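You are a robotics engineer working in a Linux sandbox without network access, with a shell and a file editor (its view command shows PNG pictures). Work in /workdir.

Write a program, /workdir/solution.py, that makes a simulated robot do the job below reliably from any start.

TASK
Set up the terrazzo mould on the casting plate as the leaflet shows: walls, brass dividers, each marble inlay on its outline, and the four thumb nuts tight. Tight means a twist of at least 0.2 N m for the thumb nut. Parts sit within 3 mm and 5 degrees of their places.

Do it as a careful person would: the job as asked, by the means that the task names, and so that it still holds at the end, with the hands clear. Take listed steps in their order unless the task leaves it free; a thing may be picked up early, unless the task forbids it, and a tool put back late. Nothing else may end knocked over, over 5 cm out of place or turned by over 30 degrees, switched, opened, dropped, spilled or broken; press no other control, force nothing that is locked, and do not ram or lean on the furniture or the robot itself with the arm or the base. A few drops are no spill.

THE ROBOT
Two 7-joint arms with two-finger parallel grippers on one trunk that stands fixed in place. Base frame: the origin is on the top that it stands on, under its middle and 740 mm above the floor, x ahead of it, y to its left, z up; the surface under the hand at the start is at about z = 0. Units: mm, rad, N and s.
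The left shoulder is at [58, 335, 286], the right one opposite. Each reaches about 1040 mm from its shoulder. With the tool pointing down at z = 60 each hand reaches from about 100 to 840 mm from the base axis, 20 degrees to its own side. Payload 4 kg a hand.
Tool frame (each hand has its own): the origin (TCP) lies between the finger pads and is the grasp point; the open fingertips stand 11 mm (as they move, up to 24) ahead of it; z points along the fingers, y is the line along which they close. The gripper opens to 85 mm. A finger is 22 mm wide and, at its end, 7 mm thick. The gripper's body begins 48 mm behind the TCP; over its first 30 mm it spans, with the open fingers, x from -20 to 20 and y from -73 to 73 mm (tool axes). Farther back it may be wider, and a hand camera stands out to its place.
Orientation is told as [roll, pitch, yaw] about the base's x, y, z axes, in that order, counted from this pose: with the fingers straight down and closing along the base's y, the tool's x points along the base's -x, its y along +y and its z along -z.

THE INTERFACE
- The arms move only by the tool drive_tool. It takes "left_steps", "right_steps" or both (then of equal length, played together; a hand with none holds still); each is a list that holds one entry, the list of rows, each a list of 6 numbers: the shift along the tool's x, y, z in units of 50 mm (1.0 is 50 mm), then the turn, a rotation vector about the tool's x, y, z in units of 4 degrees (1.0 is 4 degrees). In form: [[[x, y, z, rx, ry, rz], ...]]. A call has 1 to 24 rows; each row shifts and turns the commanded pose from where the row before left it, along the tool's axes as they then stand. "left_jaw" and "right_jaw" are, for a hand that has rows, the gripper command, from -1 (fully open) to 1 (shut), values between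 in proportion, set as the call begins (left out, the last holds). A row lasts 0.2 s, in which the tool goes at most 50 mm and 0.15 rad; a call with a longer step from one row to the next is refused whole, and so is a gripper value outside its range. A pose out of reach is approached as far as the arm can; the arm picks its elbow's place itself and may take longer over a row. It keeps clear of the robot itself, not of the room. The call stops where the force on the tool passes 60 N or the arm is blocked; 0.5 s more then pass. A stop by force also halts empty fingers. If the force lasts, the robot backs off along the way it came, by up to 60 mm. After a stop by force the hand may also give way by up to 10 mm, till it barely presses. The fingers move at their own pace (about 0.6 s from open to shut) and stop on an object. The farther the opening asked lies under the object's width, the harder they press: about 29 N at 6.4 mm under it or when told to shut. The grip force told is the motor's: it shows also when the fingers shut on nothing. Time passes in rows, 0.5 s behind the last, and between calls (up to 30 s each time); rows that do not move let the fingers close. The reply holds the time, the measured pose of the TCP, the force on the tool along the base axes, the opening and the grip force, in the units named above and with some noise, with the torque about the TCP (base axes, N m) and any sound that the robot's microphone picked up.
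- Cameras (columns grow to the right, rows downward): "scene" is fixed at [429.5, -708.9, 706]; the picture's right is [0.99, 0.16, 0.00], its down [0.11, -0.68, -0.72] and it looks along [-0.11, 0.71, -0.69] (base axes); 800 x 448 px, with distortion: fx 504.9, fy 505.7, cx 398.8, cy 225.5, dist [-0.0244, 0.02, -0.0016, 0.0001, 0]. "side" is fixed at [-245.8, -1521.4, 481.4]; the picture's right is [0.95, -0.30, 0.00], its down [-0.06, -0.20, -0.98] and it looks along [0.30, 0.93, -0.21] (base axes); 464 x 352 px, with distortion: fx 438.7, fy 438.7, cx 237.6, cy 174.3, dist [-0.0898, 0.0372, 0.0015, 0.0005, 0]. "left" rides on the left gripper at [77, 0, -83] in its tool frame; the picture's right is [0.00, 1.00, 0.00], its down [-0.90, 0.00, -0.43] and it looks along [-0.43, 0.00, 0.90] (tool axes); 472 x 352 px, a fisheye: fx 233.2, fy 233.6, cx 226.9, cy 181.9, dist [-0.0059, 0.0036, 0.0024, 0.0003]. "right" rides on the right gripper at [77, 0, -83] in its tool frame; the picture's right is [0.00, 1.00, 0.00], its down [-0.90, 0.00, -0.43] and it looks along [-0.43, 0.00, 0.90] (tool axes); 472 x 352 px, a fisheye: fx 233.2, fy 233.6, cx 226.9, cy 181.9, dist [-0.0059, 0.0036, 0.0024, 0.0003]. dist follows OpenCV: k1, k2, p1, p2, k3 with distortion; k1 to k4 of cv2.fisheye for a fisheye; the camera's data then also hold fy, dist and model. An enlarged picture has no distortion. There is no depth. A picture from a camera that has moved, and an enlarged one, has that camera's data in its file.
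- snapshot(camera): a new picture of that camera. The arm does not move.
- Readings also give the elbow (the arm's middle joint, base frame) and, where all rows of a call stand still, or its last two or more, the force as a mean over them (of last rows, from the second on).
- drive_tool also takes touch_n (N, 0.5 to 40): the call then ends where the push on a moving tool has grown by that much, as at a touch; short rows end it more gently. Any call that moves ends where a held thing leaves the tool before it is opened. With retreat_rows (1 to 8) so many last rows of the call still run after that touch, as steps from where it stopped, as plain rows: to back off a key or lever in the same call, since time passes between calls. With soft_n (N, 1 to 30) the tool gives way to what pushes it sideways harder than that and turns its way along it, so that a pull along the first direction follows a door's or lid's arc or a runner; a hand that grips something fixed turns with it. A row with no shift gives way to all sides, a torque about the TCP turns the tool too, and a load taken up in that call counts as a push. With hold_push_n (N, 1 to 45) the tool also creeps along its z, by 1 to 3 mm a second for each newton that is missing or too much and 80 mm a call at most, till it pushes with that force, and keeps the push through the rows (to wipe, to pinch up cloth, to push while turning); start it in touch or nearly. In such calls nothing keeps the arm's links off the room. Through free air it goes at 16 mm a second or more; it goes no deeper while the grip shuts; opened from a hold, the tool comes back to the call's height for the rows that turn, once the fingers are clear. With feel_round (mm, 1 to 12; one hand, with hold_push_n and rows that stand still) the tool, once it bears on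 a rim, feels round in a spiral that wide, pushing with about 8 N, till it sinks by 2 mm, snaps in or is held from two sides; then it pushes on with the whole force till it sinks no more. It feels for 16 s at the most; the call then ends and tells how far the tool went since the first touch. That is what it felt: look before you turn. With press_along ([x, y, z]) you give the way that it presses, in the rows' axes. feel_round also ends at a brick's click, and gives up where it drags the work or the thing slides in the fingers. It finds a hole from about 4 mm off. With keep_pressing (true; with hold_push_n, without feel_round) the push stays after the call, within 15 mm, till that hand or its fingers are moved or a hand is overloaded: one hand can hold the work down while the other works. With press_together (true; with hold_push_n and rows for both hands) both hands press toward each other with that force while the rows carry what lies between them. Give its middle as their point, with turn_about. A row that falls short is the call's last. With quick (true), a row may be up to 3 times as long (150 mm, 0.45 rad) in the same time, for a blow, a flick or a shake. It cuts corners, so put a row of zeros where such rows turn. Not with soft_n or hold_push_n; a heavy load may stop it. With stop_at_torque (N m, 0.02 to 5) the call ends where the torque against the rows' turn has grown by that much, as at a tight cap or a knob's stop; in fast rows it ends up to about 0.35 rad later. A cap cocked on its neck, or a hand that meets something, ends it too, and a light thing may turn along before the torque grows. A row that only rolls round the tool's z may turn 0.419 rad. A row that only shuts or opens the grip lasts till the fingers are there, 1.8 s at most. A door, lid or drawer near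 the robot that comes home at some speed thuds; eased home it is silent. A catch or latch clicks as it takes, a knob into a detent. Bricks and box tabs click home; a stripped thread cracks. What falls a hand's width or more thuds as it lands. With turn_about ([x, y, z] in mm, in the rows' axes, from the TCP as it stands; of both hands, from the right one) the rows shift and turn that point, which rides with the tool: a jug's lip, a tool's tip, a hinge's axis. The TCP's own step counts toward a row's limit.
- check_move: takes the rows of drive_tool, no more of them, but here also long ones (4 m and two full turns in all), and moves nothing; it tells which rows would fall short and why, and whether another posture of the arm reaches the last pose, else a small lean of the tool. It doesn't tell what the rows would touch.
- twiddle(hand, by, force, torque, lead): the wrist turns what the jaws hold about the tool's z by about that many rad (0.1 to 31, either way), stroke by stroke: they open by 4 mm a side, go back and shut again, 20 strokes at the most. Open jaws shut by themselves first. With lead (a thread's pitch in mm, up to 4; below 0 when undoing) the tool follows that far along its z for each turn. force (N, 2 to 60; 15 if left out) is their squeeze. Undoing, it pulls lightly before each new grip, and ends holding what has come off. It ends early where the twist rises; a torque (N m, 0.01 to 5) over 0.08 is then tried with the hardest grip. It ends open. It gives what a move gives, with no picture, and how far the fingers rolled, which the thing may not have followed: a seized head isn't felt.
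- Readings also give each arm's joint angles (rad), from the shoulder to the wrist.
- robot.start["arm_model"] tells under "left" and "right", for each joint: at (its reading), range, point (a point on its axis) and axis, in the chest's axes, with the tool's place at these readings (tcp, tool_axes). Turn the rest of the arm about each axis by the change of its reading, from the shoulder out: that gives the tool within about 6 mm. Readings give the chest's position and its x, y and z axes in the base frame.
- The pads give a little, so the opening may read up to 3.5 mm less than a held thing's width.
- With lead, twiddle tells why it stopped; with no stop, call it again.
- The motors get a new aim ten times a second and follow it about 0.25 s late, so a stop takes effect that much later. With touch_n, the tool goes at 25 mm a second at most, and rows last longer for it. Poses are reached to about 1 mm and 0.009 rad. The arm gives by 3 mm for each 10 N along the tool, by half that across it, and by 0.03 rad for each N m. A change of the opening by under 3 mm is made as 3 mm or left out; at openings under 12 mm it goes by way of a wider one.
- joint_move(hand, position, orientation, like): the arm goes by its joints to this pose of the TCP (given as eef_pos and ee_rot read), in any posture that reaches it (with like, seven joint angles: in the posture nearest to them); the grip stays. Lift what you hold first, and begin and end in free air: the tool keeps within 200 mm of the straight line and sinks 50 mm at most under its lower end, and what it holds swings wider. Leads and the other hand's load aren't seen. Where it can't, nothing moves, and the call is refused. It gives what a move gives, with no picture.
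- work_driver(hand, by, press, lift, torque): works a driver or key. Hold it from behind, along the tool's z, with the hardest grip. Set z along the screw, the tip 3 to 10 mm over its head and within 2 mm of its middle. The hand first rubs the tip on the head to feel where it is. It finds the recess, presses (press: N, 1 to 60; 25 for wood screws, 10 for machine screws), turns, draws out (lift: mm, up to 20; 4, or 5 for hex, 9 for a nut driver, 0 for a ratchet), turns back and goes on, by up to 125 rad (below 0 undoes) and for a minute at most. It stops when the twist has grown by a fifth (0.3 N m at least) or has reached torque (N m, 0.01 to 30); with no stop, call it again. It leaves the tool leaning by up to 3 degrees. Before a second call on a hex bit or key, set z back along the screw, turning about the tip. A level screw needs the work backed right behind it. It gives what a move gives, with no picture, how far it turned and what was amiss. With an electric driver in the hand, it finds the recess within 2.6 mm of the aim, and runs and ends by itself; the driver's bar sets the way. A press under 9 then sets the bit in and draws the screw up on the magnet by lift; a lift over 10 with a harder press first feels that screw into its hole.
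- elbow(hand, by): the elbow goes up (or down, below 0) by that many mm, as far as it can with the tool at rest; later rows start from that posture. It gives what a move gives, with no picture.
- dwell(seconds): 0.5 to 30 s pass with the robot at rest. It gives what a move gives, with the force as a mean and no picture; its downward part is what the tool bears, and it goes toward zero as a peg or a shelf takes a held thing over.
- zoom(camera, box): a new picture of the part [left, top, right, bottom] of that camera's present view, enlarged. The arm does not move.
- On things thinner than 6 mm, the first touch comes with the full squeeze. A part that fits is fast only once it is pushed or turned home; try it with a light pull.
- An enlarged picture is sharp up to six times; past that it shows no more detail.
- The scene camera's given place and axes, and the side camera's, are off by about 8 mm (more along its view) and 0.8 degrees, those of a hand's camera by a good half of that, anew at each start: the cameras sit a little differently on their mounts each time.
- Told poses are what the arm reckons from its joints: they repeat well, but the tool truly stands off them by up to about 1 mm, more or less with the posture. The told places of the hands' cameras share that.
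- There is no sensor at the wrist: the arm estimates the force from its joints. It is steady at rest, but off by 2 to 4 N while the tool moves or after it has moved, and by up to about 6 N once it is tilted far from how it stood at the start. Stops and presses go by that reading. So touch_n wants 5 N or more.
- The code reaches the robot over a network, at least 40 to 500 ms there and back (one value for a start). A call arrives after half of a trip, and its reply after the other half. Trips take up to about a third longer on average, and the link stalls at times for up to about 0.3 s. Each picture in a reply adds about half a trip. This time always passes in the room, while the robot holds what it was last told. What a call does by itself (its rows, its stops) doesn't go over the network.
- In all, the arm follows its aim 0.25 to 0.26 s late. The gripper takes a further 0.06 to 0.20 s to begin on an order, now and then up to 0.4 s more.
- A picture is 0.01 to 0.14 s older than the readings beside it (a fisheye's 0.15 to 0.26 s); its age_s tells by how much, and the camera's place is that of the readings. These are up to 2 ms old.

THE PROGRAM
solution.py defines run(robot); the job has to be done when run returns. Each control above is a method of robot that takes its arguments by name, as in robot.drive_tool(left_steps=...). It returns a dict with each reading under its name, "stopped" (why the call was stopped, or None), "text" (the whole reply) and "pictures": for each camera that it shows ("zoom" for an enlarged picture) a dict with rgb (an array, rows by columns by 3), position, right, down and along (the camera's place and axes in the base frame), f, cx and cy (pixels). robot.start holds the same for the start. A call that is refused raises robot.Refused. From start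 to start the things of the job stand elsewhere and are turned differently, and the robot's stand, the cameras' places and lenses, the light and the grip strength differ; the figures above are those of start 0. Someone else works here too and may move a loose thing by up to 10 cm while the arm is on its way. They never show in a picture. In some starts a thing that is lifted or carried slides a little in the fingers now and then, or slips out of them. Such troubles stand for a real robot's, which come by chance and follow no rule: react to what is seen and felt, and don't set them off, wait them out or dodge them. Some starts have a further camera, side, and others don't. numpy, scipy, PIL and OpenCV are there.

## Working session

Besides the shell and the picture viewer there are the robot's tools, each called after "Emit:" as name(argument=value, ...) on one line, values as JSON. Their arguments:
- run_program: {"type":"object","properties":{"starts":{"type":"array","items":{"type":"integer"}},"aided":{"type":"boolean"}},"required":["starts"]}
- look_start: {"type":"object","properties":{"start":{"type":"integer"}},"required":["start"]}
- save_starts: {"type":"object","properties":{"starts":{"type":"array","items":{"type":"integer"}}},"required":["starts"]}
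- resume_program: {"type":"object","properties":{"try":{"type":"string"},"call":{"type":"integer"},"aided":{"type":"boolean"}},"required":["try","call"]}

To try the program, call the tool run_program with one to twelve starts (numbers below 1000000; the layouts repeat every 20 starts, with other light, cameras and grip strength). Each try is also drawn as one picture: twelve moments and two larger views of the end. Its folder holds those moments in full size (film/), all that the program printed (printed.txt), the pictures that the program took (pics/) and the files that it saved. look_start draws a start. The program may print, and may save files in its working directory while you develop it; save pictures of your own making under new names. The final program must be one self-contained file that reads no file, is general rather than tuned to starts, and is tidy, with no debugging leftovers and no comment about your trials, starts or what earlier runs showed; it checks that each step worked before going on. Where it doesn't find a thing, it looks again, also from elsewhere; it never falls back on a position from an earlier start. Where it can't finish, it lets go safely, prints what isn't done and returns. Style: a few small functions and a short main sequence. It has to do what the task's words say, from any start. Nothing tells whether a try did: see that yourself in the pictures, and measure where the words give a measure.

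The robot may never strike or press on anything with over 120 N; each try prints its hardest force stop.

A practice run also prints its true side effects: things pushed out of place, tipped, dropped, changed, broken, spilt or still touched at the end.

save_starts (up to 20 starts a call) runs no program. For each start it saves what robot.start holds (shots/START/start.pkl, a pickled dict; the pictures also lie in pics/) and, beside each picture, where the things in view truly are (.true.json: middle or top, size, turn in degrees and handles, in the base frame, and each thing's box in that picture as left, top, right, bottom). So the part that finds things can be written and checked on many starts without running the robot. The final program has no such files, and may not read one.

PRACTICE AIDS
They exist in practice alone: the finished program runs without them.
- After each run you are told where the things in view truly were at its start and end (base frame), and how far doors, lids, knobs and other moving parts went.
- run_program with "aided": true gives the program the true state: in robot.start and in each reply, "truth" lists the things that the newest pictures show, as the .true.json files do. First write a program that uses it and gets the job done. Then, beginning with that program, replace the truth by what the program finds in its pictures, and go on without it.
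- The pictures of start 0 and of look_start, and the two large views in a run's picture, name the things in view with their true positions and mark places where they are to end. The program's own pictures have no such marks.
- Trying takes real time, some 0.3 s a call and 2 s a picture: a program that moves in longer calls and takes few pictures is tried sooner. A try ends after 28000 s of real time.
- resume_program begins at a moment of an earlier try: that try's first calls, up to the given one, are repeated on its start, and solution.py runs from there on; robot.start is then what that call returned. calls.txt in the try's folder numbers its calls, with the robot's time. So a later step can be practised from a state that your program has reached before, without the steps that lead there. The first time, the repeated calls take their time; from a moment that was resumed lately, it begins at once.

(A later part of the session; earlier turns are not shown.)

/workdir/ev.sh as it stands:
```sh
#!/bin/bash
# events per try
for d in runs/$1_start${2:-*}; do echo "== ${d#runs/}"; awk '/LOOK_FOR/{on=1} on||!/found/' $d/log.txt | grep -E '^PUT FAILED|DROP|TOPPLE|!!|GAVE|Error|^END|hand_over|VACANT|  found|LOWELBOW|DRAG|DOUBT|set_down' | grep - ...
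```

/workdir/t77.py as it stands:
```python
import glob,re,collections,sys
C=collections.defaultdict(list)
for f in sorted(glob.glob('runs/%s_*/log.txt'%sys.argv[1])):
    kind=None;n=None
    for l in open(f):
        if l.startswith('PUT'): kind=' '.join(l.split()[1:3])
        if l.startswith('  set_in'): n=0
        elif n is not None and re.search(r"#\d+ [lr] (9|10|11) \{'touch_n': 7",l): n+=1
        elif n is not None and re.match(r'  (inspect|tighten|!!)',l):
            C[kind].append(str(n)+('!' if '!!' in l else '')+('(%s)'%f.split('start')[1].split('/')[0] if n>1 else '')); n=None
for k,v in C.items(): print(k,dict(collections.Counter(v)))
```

Emit:
run_program(starts=[61,62,65,66,67,69,70,71,72,77,79,83])

```text
start 61: the program ran to its end; ended at 2415 s after 963 calls; force stops 0; side effects: none; picture: runs/032_start61/film.png
truly, at the start (base frame, mm): side wall middle [372.0, 234.0, 14.0], turned 178.0 degrees; end wall middle [499.0, 128.0, 14.0], turned 98.0 degrees; side wall middle [383.0, 299.0, 14.0], turned 179.0 degrees; end wall middle [527.0, 448.0, 14.0], turned 91.0 degrees; long divider middle [337.0, -202.0, 12.0], turned 17.0 degrees; short divider middle [385.0, -270.0, 18.0], turned 0.0 degrees; short divider middle [385.0, -310.0, 18.0], turned 0.0 degrees; short divider middle [385.0, -350.0, 18.0], turned 0.0 degrees; round inlay middle [201.0, -314.0, 12.0], turned -75.0 degrees; round inlay middle [146.0, -142.0, 12.0], turned 48.0 degrees; square inlay middle [262.0, -290.0, 12.0], turned 8.0 degrees; square inlay middle [383.0, -473.0, 12.0], turned -56.0 degrees; round inlay middle [107.0, 13.0, 12.0], turned -172.0 degrees; round inlay middle [180.0, -30.0, 12.0], turned -170.0 degrees; hexagon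 inlay middle [205.0, 361.0, 12.0], turned -38.0 degrees; hexagon inlay middle [167.0, 97.0, 12.0], turned 15.0 degrees
truly, at the end (base frame, mm): side wall middle [456.0, 0.0, 29.0], turned 90.0 degrees; end wall middle [386.0, 121.0, 29.0], turned -180.0 degrees; side wall middle [315.0, 0.0, 29.0], turned -90.0 degrees; end wall middle [387.0, -121.0, 29.0], turned 0.0 degrees; long divider middle [386.0, 0.0, 27.0], turned 90.0 degrees; short divider middle [386.0, -57.0, 27.0], turned 0.0 degrees; short divider middle [386.0, 58.0, 27.0], turned -180.0 degrees; short divider middle [386.0, 0.0, 27.0], turned 0.0 degrees; round inlay middle [357.0, 87.0, 27.0], turned -75.0 degrees; round inlay middle [414.0, -87.0, 27.0], turned 47.0 degrees; square inlay middle [357.0, 29.0, 27.0], turned -46.0 degrees; square inlay middle [415.0, -28.0, 27.0], turned 44.0 degrees; round inlay middle [357.0, -28.0, 27.0], turned 159.0 degrees; round inlay middle [414.0, 30.0, 27.0], turned 55.0 degrees; hexagon inlay middle [356.0, -86.0, 27.0], turned -150.0 degrees; hexagon inlay middle [414.0, 87.0, 27.0], turned -30.0 degrees

start 62: the program ran to its end; ended at 2255 s after 897 calls; force stops 0; side effects: none; picture: runs/032_start62/film.png
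truly, at the start (base frame, mm): side wall middle [354.0, 13.0, 14.0], turned -177.0 degrees; end wall middle [254.0, 160.0, 14.0], turned -161.0 degrees; side wall middle [345.0, 96.0, 14.0], turned -178.0 degrees; end wall middle [409.0, 342.0, 14.0], turned 63.0 degrees; long divider middle [385.0, -430.0, 18.0], turned 0.0 degrees; short divider middle [385.0, -470.0, 18.0], turned 0.0 degrees; short divider middle [385.0, -510.0, 18.0], turned 0.0 degrees; short divider middle [385.0, -550.0, 18.0], turned 0.0 degrees; round inlay middle [477.0, -393.0, 12.0], turned -109.0 degrees; round inlay middle [194.0, -158.0, 12.0], turned -114.0 degrees; square inlay middle [149.0, -426.0, 12.0], turned 139.0 degrees; square inlay middle [239.0, -310.0, 12.0], turned -79.0 degrees; round inlay middle [339.0, -384.0, 12.0], turned 126.0 degrees; round inlay middle [111.0, -247.0, 12.0], turned -92.0 degrees; hexagon inlay middle [142.0, -19.0, 12.0], turned -18.0 degrees; hexagon inlay middle [49.0, -431.0, 12.0], turned 7.0 degrees
truly, at the end (base frame, mm): side wall middle [314.0, -200.0, 29.0], turned -90.0 degrees; end wall middle [384.0, -321.0, 29.0], turned 0.0 degrees; side wall middle [455.0, -200.0, 29.0], turned 90.0 degrees; end wall middle [385.0, -79.0, 29.0], turned 180.0 degrees; long divider middle [385.0, -200.0, 27.0], turned -90.0 degrees; short divider middle [385.0, -258.0, 27.0], turned 0.0 degrees; short divider middle [385.0, -200.0, 27.0], turned 0.0 degrees; short divider middle [385.0, -142.0, 27.0], turned -180.0 degrees; round inlay middle [415.0, -287.0, 27.0], turned -139.0 degrees; round inlay middle [358.0, -113.0, 27.0], turned -11.0 degrees; square inlay middle [355.0, -171.0, 27.0], turned 45.0 degrees; square inlay middle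 [415.0, -230.0, 27.0], turned 45.0 degrees; round inlay middle [414.0, -171.0, 27.0], turned -10.0 degrees; round inlay middle [355.0, -229.0, 27.0], turned 103.0 degrees; hexagon inlay middle [414.0, -113.0, 27.0], turned -151.0 degrees; hexagon inlay middle [356.0, -287.0, 27.0], turned -149.0 degrees

start 65: the program ran to its end; ended at 1860 s after 730 calls; force stops 0; side effects: none; picture: runs/032_start65/film.png
truly, at the start (base frame, mm): side wall middle [299.0, 186.0, 14.0], turned -167.0 degrees; end wall middle [364.0, 355.0, 14.0], turned 168.0 degrees; side wall middle [307.0, 300.0, 14.0], turned 178.0 degrees; end wall middle [259.0, 487.0, 14.0], turned -169.0 degrees; long divider middle [392.0, -230.0, 18.0], turned 0.0 degrees; short divider middle [385.0, -270.0, 18.0], turned 0.0 degrees; short divider middle [385.0, -310.0, 18.0], turned 0.0 degrees; short divider middle [385.0, -350.0, 18.0], turned 0.0 degrees; round inlay middle [256.0, 8.0, 12.0], turned -26.0 degrees; round inlay middle [523.0, 215.0, 12.0], turned -85.0 degrees; square inlay middle [110.0, 49.0, 12.0], turned 110.0 degrees; square inlay middle [84.0, -172.0, 12.0], turned 132.0 degrees; round inlay middle [271.0, 90.0, 12.0], turned -25.0 degrees; round inlay middle [179.0, -48.0, 12.0], turned 167.0 degrees; hexagon inlay middle [175.0, 99.0, 12.0], turned -163.0 degrees; hexagon inlay middle [201.0, -278.0, 12.0], turned 116.0 degrees
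truly, at the end (base frame, mm): side wall middle [315.0, 0.0, 29.0], turned -90.0 degrees; end wall middle [385.0, -121.0, 29.0], turned 0.0 degrees; side wall middle [456.0, -1.0, 29.0], turned 90.0 degrees; end wall middle [386.0, 120.0, 29.0], turned 180.0 degrees; long divider middle [385.0, 0.0, 27.0], turned 90.0 degrees; short divider middle [386.0, 57.0, 27.0], turned 180.0 degrees; short divider middle [384.0, -59.0, 27.0], turned -1.0 degrees; short divider middle [385.0, 0.0, 27.0], turned -1.0 degrees; round inlay middle [414.0, -88.0, 27.0], turned 94.0 degrees; round inlay middle [357.0, 86.0, 27.0], turned 140.0 degrees; square inlay middle [357.0, 28.0, 27.0], turned 135.0 degrees; square inlay middle [414.0, -29.0, 27.0], turned 134.0 degrees; round inlay middle [356.0, -29.0, 27.0], turned -70.0 degrees; round inlay middle [414.0, 28.0, 27.0], turned -57.0 degrees; hexagon inlay middle [414.0, 86.0, 27.0], turned 150.0 degrees; hexagon inlay middle [357.0, -87.0, 27.0], turned 29.0 degrees

start 66: the program ran to its end; ended at 1898 s after 779 calls; force stops 0; side effects: none; picture: runs/032_start66/film.png
truly, at the start (base frame, mm): side wall middle [248.0, 181.0, 14.0], turned -1.0 degrees; end wall middle [372.0, 441.0, 14.0], turned -66.0 degrees; side wall middle [376.0, 248.0, 14.0], turned 180.0 degrees; end wall middle [228.0, 441.0, 14.0], turned -7.0 degrees; long divider middle [377.0, -203.0, 12.0], turned -1.0 degrees; short divider middle [385.0, -270.0, 18.0], turned 0.0 degrees; short divider middle [385.0, -310.0, 18.0], turned 0.0 degrees; short divider middle [385.0, -350.0, 18.0], turned 0.0 degrees; round inlay middle [303.0, -411.0, 12.0], turned -95.0 degrees; round inlay middle [212.0, 366.0,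 12.0], turned 176.0 degrees; square inlay middle [502.0, 148.0, 12.0], turned -3.0 degrees; square inlay middle [203.0, 15.0, 12.0], turned 121.0 degrees; round inlay middle [518.0, -154.0, 12.0], turned -27.0 degrees; round inlay middle [514.0, -56.0, 12.0], turned -112.0 degrees; hexagon inlay middle [170.0, 91.0, 12.0], turned 66.0 degrees; hexagon inlay middle [117.0, -210.0, 12.0], turned 6.0 degrees
truly, at the end (base frame, mm): side wall middle [315.0, 0.0, 29.0], turned -90.0 degrees; end wall middle [385.0, -122.0, 29.0], turned 0.0 degrees; side wall middle [456.0, 0.0, 29.0], turned 90.0 degrees; end wall middle [386.0, 121.0, 29.0], turned 180.0 degrees; long divider middle [385.0, 0.0, 27.0], turned 90.0 degrees; short divider middle [385.0, -58.0, 27.0], turned 0.0 degrees; short divider middle [385.0, 0.0, 27.0], turned 0.0 degrees; short divider middle [385.0, 58.0, 27.0], turned 180.0 degrees; round inlay middle [415.0, -86.0, 27.0], turned -50.0 degrees; round inlay middle [355.0, 87.0, 27.0], turned 56.0 degrees; square inlay middle [356.0, 28.0, 27.0], turned -45.0 degrees; square inlay middle [415.0, -30.0, 27.0], turned -45.0 degrees; round inlay middle [356.0, -28.0, 27.0], turned -102.0 degrees; round inlay middle [414.0, 29.0, 27.0], turned 9.0 degrees; hexagon inlay middle [414.0, 87.0, 27.0], turned 30.0 degrees; hexagon inlay middle [356.0, -87.0, 27.0], turned -91.0 degrees

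start 67: the program ran to its end; ended at 2193 s after 824 calls; force stops 0; side effects: none; picture: runs/032_start67/film.png
truly, at the start (base frame, mm): side wall middle [385.0, 25.0, 14.0], turned 180.0 degrees; end wall middle [540.0, 294.0, 14.0], turned -101.0 degrees; side wall middle [469.0, 84.0, 14.0], turned -174.0 degrees; end wall middle [412.0, 298.0, 14.0], turned 59.0 degrees; long divider middle [284.0, -374.0, 12.0], turned -2.0 degrees; short divider middle [385.0, -470.0, 18.0], turned 0.0 degrees; short divider middle [385.0, -510.0, 18.0], turned 0.0 degrees; short divider middle [385.0, -550.0, 18.0], turned 0.0 degrees; round inlay middle [159.0, -316.0, 12.0], turned 74.0 degrees; round inlay middle [116.0, 62.0, 12.0], turned 57.0 degrees; square inlay middle [261.0, -152.0, 12.0], turned 160.0 degrees; square inlay middle [132.0, -474.0, 12.0], turned -67.0 degrees; round inlay middle [229.0, -310.0, 12.0], turned 61.0 degrees; round inlay middle [441.0, -394.0, 12.0], turned -119.0 degrees; hexagon inlay middle [264.0, -57.0, 12.0], turned 111.0 degrees; hexagon inlay middle [242.0, -490.0, 12.0], turned -73.0 degrees
truly, at the end (base frame, mm): side wall middle [456.0, -200.0, 29.0], turned 90.0 degrees; end wall middle [385.0, -79.0, 29.0], turned -180.0 degrees; side wall middle [314.0, -200.0, 29.0], turned -90.0 degrees; end wall middle [385.0, -322.0, 29.0], turned 0.0 degrees; long divider middle [385.0, -200.0, 27.0], turned -90.0 degrees; short divider middle [384.0, -142.0, 27.0], turned 0.0 degrees; short divider middle [385.0, -200.0, 27.0], turned 0.0 degrees; short divider middle [385.0, -258.0, 27.0], turned 0.0 degrees; round inlay middle [355.0, -114.0, 27.0], turned 75.0 degrees; round inlay middle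 [415.0, -288.0, 27.0], turned -4.0 degrees; square inlay middle [415.0, -229.0, 27.0], turned -45.0 degrees; square inlay middle [355.0, -172.0, 27.0], turned -136.0 degrees; round inlay middle [356.0, -229.0, 27.0], turned -75.0 degrees; round inlay middle [414.0, -171.0, 27.0], turned 122.0 degrees; hexagon inlay middle [414.0, -113.0, 27.0], turned -150.0 degrees; hexagon inlay middle [356.0, -288.0, 27.0], turned 31.0 degrees

start 69: the program ran to its end; ended at 2148 s after 838 calls; force stops 0; side effects: none; picture: runs/032_start69/film.png
truly, at the start (base frame, mm): side wall middle [388.0, 86.0, 14.0], turned 179.0 degrees; end wall middle [633.0, 188.0, 14.0], turned 107.0 degrees; side wall middle [270.0, 300.0, 14.0], turned -93.0 degrees; end wall middle [414.0, 383.0, 14.0], turned 74.0 degrees; long divider middle [385.0, -380.0, 18.0], turned 0.0 degrees; short divider middle [385.0, -420.0, 18.0], turned 0.0 degrees; short divider middle [385.0, -460.0, 18.0], turned 0.0 degrees; short divider middle [385.0, -500.0, 18.0], turned 0.0 degrees; round inlay middle [171.0, -164.0, 12.0], turned -60.0 degrees; round inlay middle [385.0, 272.0, 12.0], turned -38.0 degrees; square inlay middle [327.0, 152.0, 12.0], turned -157.0 degrees; square inlay middle [417.0, -331.0, 12.0], turned -95.0 degrees; round inlay middle [219.0, -458.0, 12.0], turned -38.0 degrees; round inlay middle [498.0, -91.0, 12.0], turned -103.0 degrees; hexagon inlay middle [209.0, -8.0, 12.0], turned 57.0 degrees; hexagon inlay middle [257.0, -201.0, 12.0], turned 4.0 degrees
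truly, at the end (base frame, mm): side wall middle [315.0, -150.0, 29.0], turned -90.0 degrees; end wall middle [385.0, -29.0, 29.0], turned 179.0 degrees; side wall middle [455.0, -151.0, 29.0], turned 90.0 degrees; end wall middle [385.0, -272.0, 29.0], turned 0.0 degrees; long divider middle [385.0, -151.0, 27.0], turned -90.0 degrees; short divider middle [385.0, -151.0, 27.0], turned 0.0 degrees; short divider middle [385.0, -93.0, 27.0], turned 0.0 degrees; short divider middle [385.0, -209.0, 27.0], turned 0.0 degrees; round inlay middle [356.0, -63.0, 27.0], turned -150.0 degrees; round inlay middle [414.0, -238.0, 27.0], turned -83.0 degrees; square inlay middle [414.0, -180.0, 27.0], turned 135.0 degrees; square inlay middle [357.0, -122.0, 27.0], turned 135.0 degrees; round inlay middle [355.0, -179.0, 27.0], turned 143.0 degrees; round inlay middle [414.0, -122.0, 27.0], turned -147.0 degrees; hexagon inlay middle [414.0, -63.0, 27.0], turned -150.0 degrees; hexagon inlay middle [356.0, -238.0, 27.0], turned -91.0 degrees

start 70: the program ran to its end; ended at 2157 s after 826 calls; force stops 0; side effects: none; picture: runs/032_start70/film.png
truly, at the start (base frame, mm): side wall middle [358.0, 111.0, 14.0], turned 9.0 degrees; end wall middle [90.0, 107.0, 14.0], turned -74.0 degrees; side wall middle [372.0, 379.0, 14.0], turned 0.0 degrees; end wall middle [670.0, 45.0, 14.0], turned 179.0 degrees; long divider middle [385.0, -380.0, 18.0], turned 0.0 degrees; short divider middle [385.0, -420.0, 18.0], turned 0.0 degrees; short divider middle [385.0, -460.0, 18.0], turned 0.0 degrees; short divider middle [385.0, -500.0, 18.0], turned 0.0 degrees; round inlay middle [226.0, -304.0, 12.0], turned -154.0 degrees; round inlay middle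 [251.0, -167.0, 12.0], turned -128.0 degrees; square inlay middle [517.0, -68.0, 12.0], turned -152.0 degrees; square inlay middle [508.0, -199.0, 12.0], turned 25.0 degrees; round inlay middle [268.0, 26.0, 12.0], turned -151.0 degrees; round inlay middle [189.0, -356.0, 12.0], turned 31.0 degrees; hexagon inlay middle [223.0, -107.0, 12.0], turned -169.0 degrees; hexagon inlay middle [101.0, -88.0, 12.0], turned -100.0 degrees
truly, at the end (base frame, mm): side wall middle [315.0, -150.0, 29.0], turned -90.0 degrees; end wall middle [386.0, -271.0, 29.0], turned 0.0 degrees; side wall middle [456.0, -150.0, 29.0], turned 90.0 degrees; end wall middle [385.0, -29.0, 29.0], turned 0.0 degrees; long divider middle [386.0, -150.0, 27.0], turned -90.0 degrees; short divider middle [385.0, -92.0, 27.0], turned 0.0 degrees; short divider middle [385.0, -150.0, 27.0], turned 0.0 degrees; short divider middle [386.0, -208.0, 27.0], turned 0.0 degrees; round inlay middle [356.0, -64.0, 27.0], turned 116.0 degrees; round inlay middle [415.0, -237.0, 27.0], turned -173.0 degrees; square inlay middle [415.0, -180.0, 27.0], turned 134.0 degrees; square inlay middle [356.0, -121.0, 27.0], turned 134.0 degrees; round inlay middle [415.0, -122.0, 27.0], turned -46.0 degrees; round inlay middle [356.0, -179.0, 27.0], turned -104.0 degrees; hexagon inlay middle [414.0, -63.0, 27.0], turned -30.0 degrees; hexagon inlay middle [356.0, -236.0, 27.0], turned -91.0 degrees

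start 71: the program ran to its end; ended at 2297 s after 810 calls; force stops 0; side effects: none; picture: runs/032_start71/film.png
truly, at the start (base frame, mm): side wall middle [385.0, 25.0, 14.0], turned 180.0 degrees; end wall middle [160.0, 211.0, 14.0], turned 75.0 degrees; side wall middle [248.0, 93.0, 14.0], turned 0.0 degrees; end wall middle [303.0, 258.0, 14.0], turned 91.0 degrees; long divider middle [299.0, -374.0, 12.0], turned -2.0 degrees; short divider middle [385.0, -470.0, 18.0], turned 0.0 degrees; short divider middle [385.0, -510.0, 18.0], turned 0.0 degrees; short divider middle [385.0, -550.0, 18.0], turned 0.0 degrees; round inlay middle [161.0, -163.0, 12.0], turned -138.0 degrees; round inlay middle [31.0, -90.0, 12.0], turned 162.0 degrees; square inlay middle [279.0, -421.0, 12.0], turned 99.0 degrees; square inlay middle [187.0, -550.0, 12.0], turned 16.0 degrees; round inlay middle [266.0, -200.0, 12.0], turned -168.0 degrees; round inlay middle [513.0, -111.0, 12.0], turned -137.0 degrees; hexagon inlay middle [231.0, -249.0, 12.0], turned -179.0 degrees; hexagon inlay middle [229.0, -102.0, 12.0], turned -90.0 degrees
truly, at the end (base frame, mm): side wall middle [456.0, -200.0, 29.0], turned 90.0 degrees; end wall middle [385.0, -321.0, 29.0], turned 0.0 degrees; side wall middle [314.0, -200.0, 29.0], turned -90.0 degrees; end wall middle [385.0, -78.0, 29.0], turned -180.0 degrees; long divider middle [385.0, -200.0, 27.0], turned -90.0 degrees; short divider middle [385.0, -258.0, 27.0], turned 0.0 degrees; short divider middle [385.0, -199.0, 27.0], turned 0.0 degrees; short divider middle [385.0, -142.0, 27.0], turned -180.0 degrees; round inlay middle [414.0, -288.0, 27.0], turned -4.0 degrees; round inlay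 middle [355.0, -113.0, 27.0], turned -152.0 degrees; square inlay middle [356.0, -171.0, 27.0], turned -134.0 degrees; square inlay middle [414.0, -229.0, 27.0], turned 45.0 degrees; round inlay middle [355.0, -230.0, 27.0], turned 56.0 degrees; round inlay middle [415.0, -171.0, 27.0], turned 163.0 degrees; hexagon inlay middle [356.0, -288.0, 27.0], turned -89.0 degrees; hexagon inlay middle [414.0, -113.0, 27.0], turned 89.0 degrees

start 72: the program ran to its end; ended at 2075 s after 818 calls; force stops 0; side effects: none; picture: runs/032_start72/film.png
truly, at the start (base frame, mm): side wall middle [396.0, 106.0, 14.0], turned -175.0 degrees; end wall middle [150.0, 188.0, 14.0], turned 37.0 degrees; side wall middle [378.0, 175.0, 14.0], turned -179.0 degrees; end wall middle [366.0, 396.0, 14.0], turned -63.0 degrees; long divider middle [385.0, -330.0, 18.0], turned 0.0 degrees; short divider middle [385.0, -370.0, 18.0], turned 0.0 degrees; short divider middle [385.0, -410.0, 18.0], turned 0.0 degrees; short divider middle [385.0, -450.0, 18.0], turned 0.0 degrees; round inlay middle [287.0, -387.0, 12.0], turned -76.0 degrees; round inlay middle [145.0, 14.0, 12.0], turned 115.0 degrees; square inlay middle [220.0, -312.0, 12.0], turned 73.0 degrees; square inlay middle [93.0, -227.0, 12.0], turned -106.0 degrees; round inlay middle [226.0, -47.0, 12.0], turned 129.0 degrees; round inlay middle [204.0, -103.0, 12.0], turned -147.0 degrees; hexagon inlay middle [188.0, 310.0, 12.0], turned 88.0 degrees; hexagon inlay middle [513.0, -186.0, 12.0], turned -143.0 degrees
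truly, at the end (base frame, mm): side wall middle [315.0, -100.0, 29.0], turned -90.0 degrees; end wall middle [385.0, -221.0, 29.0], turned 0.0 degrees; side wall middle [456.0, -100.0, 29.0], turned 90.0 degrees; end wall middle [386.0, 21.0, 29.0], turned 180.0 degrees; long divider middle [385.0, -100.0, 27.0], turned -90.0 degrees; short divider middle [386.0, -100.0, 27.0], turned 0.0 degrees; short divider middle [385.0, -42.0, 27.0], turned 0.0 degrees; short divider middle [385.0, -158.0, 27.0], turned 0.0 degrees; round inlay middle [357.0, -13.0, 27.0], turned 120.0 degrees; round inlay middle [414.0, -186.0, 27.0], turned 160.0 degrees; square inlay middle [415.0, -129.0, 27.0], turned 135.0 degrees; square inlay middle [356.0, -72.0, 27.0], turned -45.0 degrees; round inlay middle [415.0, -71.0, 27.0], turned 84.0 degrees; round inlay middle [356.0, -128.0, 27.0], turned -89.0 degrees; hexagon inlay middle [356.0, -187.0, 27.0], turned 150.0 degrees; hexagon inlay middle [414.0, -13.0, 27.0], turned -30.0 degrees

start 77: the program ran to its end; ended at 1993 s after 810 calls; force stops 0; side effects: none; picture: runs/032_start77/film.png
truly, at the start (base frame, mm): side wall middle [372.0, 151.0, 14.0], turned 173.0 degrees; end wall middle [155.0, 142.0, 14.0], turned -131.0 degrees; side wall middle [336.0, 251.0, 14.0], turned -180.0 degrees; end wall middle [308.0, 316.0, 14.0], turned -25.0 degrees; long divider middle [383.0, -245.0, 12.0], turned -2.0 degrees; short divider middle [385.0, -320.0, 18.0], turned 0.0 degrees; short divider middle [385.0, -360.0, 18.0], turned 0.0 degrees; short divider middle [385.0, -400.0, 18.0], turned 0.0 degrees; round inlay middle [227.0, -234.0, 12.0], turned -104.0 degrees; round inlay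 middle [272.0, -52.0, 12.0], turned 58.0 degrees; square inlay middle [186.0, -18.0, 12.0], turned -93.0 degrees; square inlay middle [372.0, -513.0, 12.0], turned 24.0 degrees; round inlay middle [287.0, -307.0, 12.0], turned 14.0 degrees; round inlay middle [259.0, 47.0, 12.0], turned -74.0 degrees; hexagon inlay middle [159.0, -231.0, 12.0], turned -47.0 degrees; hexagon inlay middle [218.0, -120.0, 12.0], turned -12.0 degrees
truly, at the end (base frame, mm): side wall middle [315.0, -50.0, 29.0], turned -90.0 degrees; end wall middle [385.0, 71.0, 29.0], turned -180.0 degrees; side wall middle [455.0, -51.0, 29.0], turned 90.0 degrees; end wall middle [384.0, -172.0, 29.0], turned 0.0 degrees; long divider middle [385.0, -50.0, 27.0], turned -90.0 degrees; short divider middle [385.0, -109.0, 27.0], turned 0.0 degrees; short divider middle [385.0, -50.0, 27.0], turned 0.0 degrees; short divider middle [386.0, 8.0, 27.0], turned 180.0 degrees; round inlay middle [356.0, 37.0, 27.0], turned -149.0 degrees; round inlay middle [414.0, -137.0, 27.0], turned -154.0 degrees; square inlay middle [414.0, -80.0, 27.0], turned -45.0 degrees; square inlay middle [357.0, -20.0, 27.0], turned -45.0 degrees; round inlay middle [356.0, -78.0, 27.0], turned -77.0 degrees; round inlay middle [415.0, -21.0, 27.0], turned 46.0 degrees; hexagon inlay middle [356.0, -137.0, 27.0], turned -151.0 degrees; hexagon inlay middle [415.0, 36.0, 27.0], turned -150.0 degrees

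start 79: the program ran to its end; ended at 1967 s after 811 calls; force stops 0; side effects: none; picture: runs/032_start79/film.png
truly, at the start (base frame, mm): side wall middle [335.0, 175.0, 14.0], turned 180.0 degrees; end wall middle [346.0, 138.0, 14.0], turned 2.0 degrees; side wall middle [357.0, 248.0, 14.0], turned 175.0 degrees; end wall middle [644.0, 299.0, 14.0], turned -65.0 degrees; long divider middle [335.0, -280.0, 18.0], turned 0.0 degrees; short divider middle [335.0, -320.0, 18.0], turned 0.0 degrees; short divider middle [335.0, -360.0, 18.0], turned 0.0 degrees; short divider middle [335.0, -400.0, 18.0], turned 0.0 degrees; round inlay middle [177.0, -119.0, 12.0], turned -16.0 degrees; round inlay middle [160.0, 90.0, 12.0], turned -85.0 degrees; square inlay middle [214.0, 345.0, 12.0], turned -36.0 degrees; square inlay middle [165.0, -41.0, 12.0], turned -98.0 degrees; round inlay middle [275.0, -239.0, 12.0], turned 63.0 degrees; round inlay middle [61.0, -241.0, 12.0], turned 155.0 degrees; hexagon inlay middle [71.0, -163.0, 12.0], turned 1.0 degrees; hexagon inlay middle [208.0, -397.0, 12.0], turned 61.0 degrees
truly, at the end (base frame, mm): side wall middle [406.0, -50.0, 29.0], turned 90.0 degrees; end wall middle [335.0, 71.0, 29.0], turned 180.0 degrees; side wall middle [264.0, -50.0, 29.0], turned -90.0 degrees; end wall middle [334.0, -171.0, 29.0], turned 0.0 degrees; long divider middle [335.0, -50.0, 27.0], turned 90.0 degrees; short divider middle [335.0, 8.0, 27.0], turned -180.0 degrees; short divider middle [334.0, -50.0, 27.0], turned 0.0 degrees; short divider middle [334.0, -108.0, 27.0], turned 0.0 degrees; round inlay middle [306.0, 38.0, 27.0], turned -151.0 degrees; round inlay middle [365.0, -138.0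, 27.0], turned -84.0 degrees; square inlay middle [306.0, -22.0, 27.0], turned -45.0 degrees; square inlay middle [365.0, -78.0, 27.0], turned -135.0 degrees; round inlay middle [364.0, -21.0, 27.0], turned -162.0 degrees; round inlay middle [306.0, -79.0, 27.0], turned 64.0 degrees; hexagon inlay middle [364.0, 37.0, 27.0], turned -90.0 degrees; hexagon inlay middle [306.0, -137.0, 27.0], turned 29.0 degrees

start 83: the program ran to its end; ended at 1988 s after 813 calls; force stops 0; side effects: none; picture: runs/032_start83/film.png
truly, at the start (base frame, mm): side wall middle [344.0, 142.0, 14.0], turned 180.0 degrees; end wall middle [335.0, 245.0, 14.0], turned 180.0 degrees; side wall middle [387.0, 194.0, 14.0], turned -176.0 degrees; end wall middle [283.0, 361.0, 14.0], turned 82.0 degrees; long divider middle [371.0, -286.0, 12.0], turned 9.0 degrees; short divider middle [385.0, -370.0, 18.0], turned 0.0 degrees; short divider middle [385.0, -410.0, 18.0], turned 0.0 degrees; short divider middle [385.0, -450.0, 18.0], turned 0.0 degrees; round inlay middle [167.0, -34.0, 12.0], turned 47.0 degrees; round inlay middle [102.0, -90.0, 12.0], turned 48.0 degrees; square inlay middle [255.0, -375.0, 12.0], turned 177.0 degrees; square inlay middle [177.0, 44.0, 12.0], turned -74.0 degrees; round inlay middle [213.0, -172.0, 12.0], turned 53.0 degrees; round inlay middle [155.0, 136.0, 12.0], turned 131.0 degrees; hexagon inlay middle [256.0, 69.0, 12.0], turned 117.0 degrees; hexagon inlay middle [510.0, -171.0, 12.0], turned 88.0 degrees
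truly, at the end (base frame, mm): side wall middle [316.0, -100.0, 29.0], turned -90.0 degrees; end wall middle [385.0, -222.0, 29.0], turned 0.0 degrees; side wall middle [456.0, -101.0, 29.0], turned 90.0 degrees; end wall middle [385.0, 21.0, 29.0], turned 180.0 degrees; long divider middle [385.0, -101.0, 27.0], turned -90.0 degrees; short divider middle [385.0, -42.0, 27.0], turned 0.0 degrees; short divider middle [385.0, -101.0, 27.0], turned 0.0 degrees; short divider middle [386.0, -159.0, 27.0], turned 0.0 degrees; round inlay middle [414.0, -188.0, 27.0], turned -122.0 degrees; round inlay middle [357.0, -13.0, 27.0], turned -86.0 degrees; square inlay middle [356.0, -72.0, 27.0], turned 135.0 degrees; square inlay middle [415.0, -130.0, 27.0], turned 45.0 degrees; round inlay middle [356.0, -130.0, 27.0], turned -83.0 degrees; round inlay middle [415.0, -71.0, 27.0], turned -93.0 degrees; hexagon inlay middle [415.0, -13.0, 27.0], turned 89.0 degrees; hexagon inlay middle [357.0, -188.0, 27.0], turned 151.0 degrees
```

```bash
cd /workdir; N=30 W=130 ./ev.sh 032; python t77.py 032
```

```text
== 032_start61
!! the side wall slipped out call 129;found 145 [(side wall/1 0.93 [373 250 0 0 0 179] )];hand_over;!! the arm fell short call 179;!! joint_move was refused: it found no way there; nothing moved call 179;!! the arm fell short call 180;!! joint_move was refused: it found no way there; nothing moved call 180;!! the arm fell short call 181;!! joint_move was refused: it found no way there; nothing moved call 181;set_down;!! the black hexagon slipped out call 531;found 545 [(black hexagon/0 0.74 [203 209 0 0 0 162] )];set_down;!! the red square isnt seen upright in the hand call 669;set_down;END real 3167 cpu 151 calls 960 pics 239;
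== 032_start62
!! the end wall slipped out call 145;found 159 [(end wall 0.81 [413 -101 15 0 0 95] )];set_down;DOUBT (red square 0.84 [239 -310 0 0 0 11] );!! the red square isnt where it was call 537;found 551 [(red square 0.87 [252 -242 0 0 0 15] )];set_down;!! the green round slipped out call 681;found 695 [(green round 0.85 [265 -145 0 0 0 0] )];!! the green round slipped out call 713;found 727 [(green round 0.91 [358 -113 15 0 0 0] )];DOUBT (green round 0.91 [358 -113 15 0 0 0] );DRAG (green round 0.91 [358 -113 15 0 0 0] ) [-3. -0.  0.];!! the fingers cant get at the green round call 737;found 750 [(green round 1 [355 -113 15 0 0 90] )];END real 3121 cpu 266 calls 897 pics 229;
== 032_start65
set_down;END real 2556 cpu 91 calls 730 pics 183;
== 032_start66
set_down;END real 2632 cpu 90 calls 779 pics 190;
== 032_start67
DOUBT (black hexagon 0.85 [242 -489 0 0 0 47] );!! the black hexagon isnt where it was call 396;found 409 [(black hexagon 0.89 [182 -435 0 0 0 47] )];set_down;END real 2859 cpu 106 calls 824 pics 199;
== 032_start69
set_down;!! the thumb nut isnt seen upright in the hand call 682;set_down;END real 2997 cpu 166 calls 838 pics 217;
== 032_start70
set_down;DOUBT (end wall 1 [563 84 0 0 0 2] );!! the end wall isnt where it was call 229;found 242 [(end wall/0 0.85 [560 76 0 0 0 2] )];hand_over;END real 2936 cpu 149 calls 826 pics 196;
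== 032_start71
set_down;END real 2912 cpu 104 calls 810 pics 190;
== 032_start72
DOUBT (blue round 0.71 [203 -103 0 0 0 0] );!! the blue round isnt where it was call 467;found 485 [(blue round 0.77 [228 -17 0 0 0 0] )];set_down;END real 2766 cpu 101 calls 818 pics 196;
== 032_start77
!! the short slipped out call 303;found 316 [(short 0.88 [386 -320 6 0 0 0] )];!! the green round slipped out call 584;found 597 [(green round 0.81 [258 -52 0 0 0 0] )];END real 2746 cpu 116 calls 810 pics 199;
== 032_start79
set_down;END real 2723 cpu 94 calls 811 pics 189;
== 032_start83
set_down;DOUBT (green round 0.51 [166 -34 0 0 0 0] );!! the green round isnt where it was call 572;found 585 [(green round 0 [244 -46 0 0 0 0] )];END real 2661 cpu 97 calls 813 pics 192;
side wall {'1': 24}
end wall {'1': 22, '0!': 1, '2(62)': 1, '2(66)': 1}
long divider {'1': 12}
short divider {'1': 36}
black hexagon {'1': 24, '0!': 1}
blue round {'1': 24}
red square {'0!': 1, '1': 24}
green round {'1': 23, '0!': 3}
thumb nut {'1': 48, '0!': 1}
```

```bash
cd /workdir && grep -n "PUT\|plan \|!!" runs/032_start70/log.txt | head -24 | cut -c1-170; ls runs/032_start70/film; python -c "
from PIL import Image
im=Image.open('runs/032_start70/film.png'); print(im.size)"
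```

```text
50:PUT side wall [0.0, -70.0] call 63 real 321
54:  plan side wall right c1.3 off0 d18 p0 r0 o39  [356.7, 110.8, 0.0, 0.0, -0.0, 9.1]
65:  plan side wall right c0.7 off0 d18 p0 r0 o39  [357.0, 110.7, 0.0, 0.0, -0.0, 9.4]
101:PUT side wall [-0.0, 70.0] call 96 real 410
106:  plan side wall left c2.3 off0 d18 p0 r0 o39  [370.9, 378.5, -0.0, 0.0, -0.0, -0.1]
114:  plan side wall left c1.7 off0 d18 p0 r0 o39  [371.9, 378.5, 0.0, 0.0, -0.0, -0.1]
156:PUT end wall [121.0, 0.0] call 138 real 510
160:  plan end wall right c2.9 off0 d18 p0 r0 o25  [92.3, 107.9, 0.0, 0.0, 0.0, -69.6]
167:  plan end wall right c9.0 off0 d18 p0 r0 o25 RELAY [89.8, 106.6, -0.0, 0.0, 0.0, -73.6]
174:  plan end wall right c8.3 off0 d18 p0 r0 o25 RELAY [90.5, 106.8, -0.0, 0.0, 0.0, -73.4]
197:PUT end wall [121.0, 0.0] call 170 real 587
199:  plan end wall right c1.3 off0 d18 p0 r0 o25  [160.0, 0.0, 0.0, 0.0, 0.0, -60.0]
206:  plan end wall right c0.6 off0 d18 p0 r0 o25  [159.6, 0.2, 0.0, 0.0, 0.0, -60.2]
240:PUT end wall [-121.0, 0.0] call 199 real 657
243:  plan end wall left c29.0 off42 d12 p27 r24 o25 RELAY [668.3, 44.8, 0.0, 0.0, -0.0, 179.1]
251:  plan end wall left c30.1 off42 d6 p27 r24 o25 RELAY [669.8, 43.8, -0.0, -0.0, -0.0, 179.3]
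270:PUT end wall [-121.0, 0.0] call 220 real 743
272:  plan end wall left c0.8 off0 d18 p0 r0 o25  [560.0, 80.0, 0.0, 0.0, 0.0, 180.0]
279:  plan end wall left c0.7 off0 d18 p0 r0 o25  [563.4, 84.0, -0.0, 0.0, 0.0, 2.2]
286:  !! the end wall isn't where it was call 229
299:PUT end wall [-121.0, 0.0] call 242 real 795
301:  plan end wall/0 left c4.7 off-3 d6 p12 r0 o43 RELAY [560.3, 76.1, -0.0, 0.0, -0.0, 2.1]
307:  plan end wall/0 left c4.1 off-3 d6 p12 r0 o43 RELAY [560.3, 75.7, -0.0, 0.0, -0.0, 2.1]
362:PUT long divider [0.0, 0.0] call 293 real 928
00_0s.png
01_57s.png
02_96s.png
03_197s.png
04_323s.png
05_455s.png
06_701s.png
07_919s.png
08_1138s.png
09_1446s.png
10_1762s.png
11_2157s.png
(1280, 1000)
```

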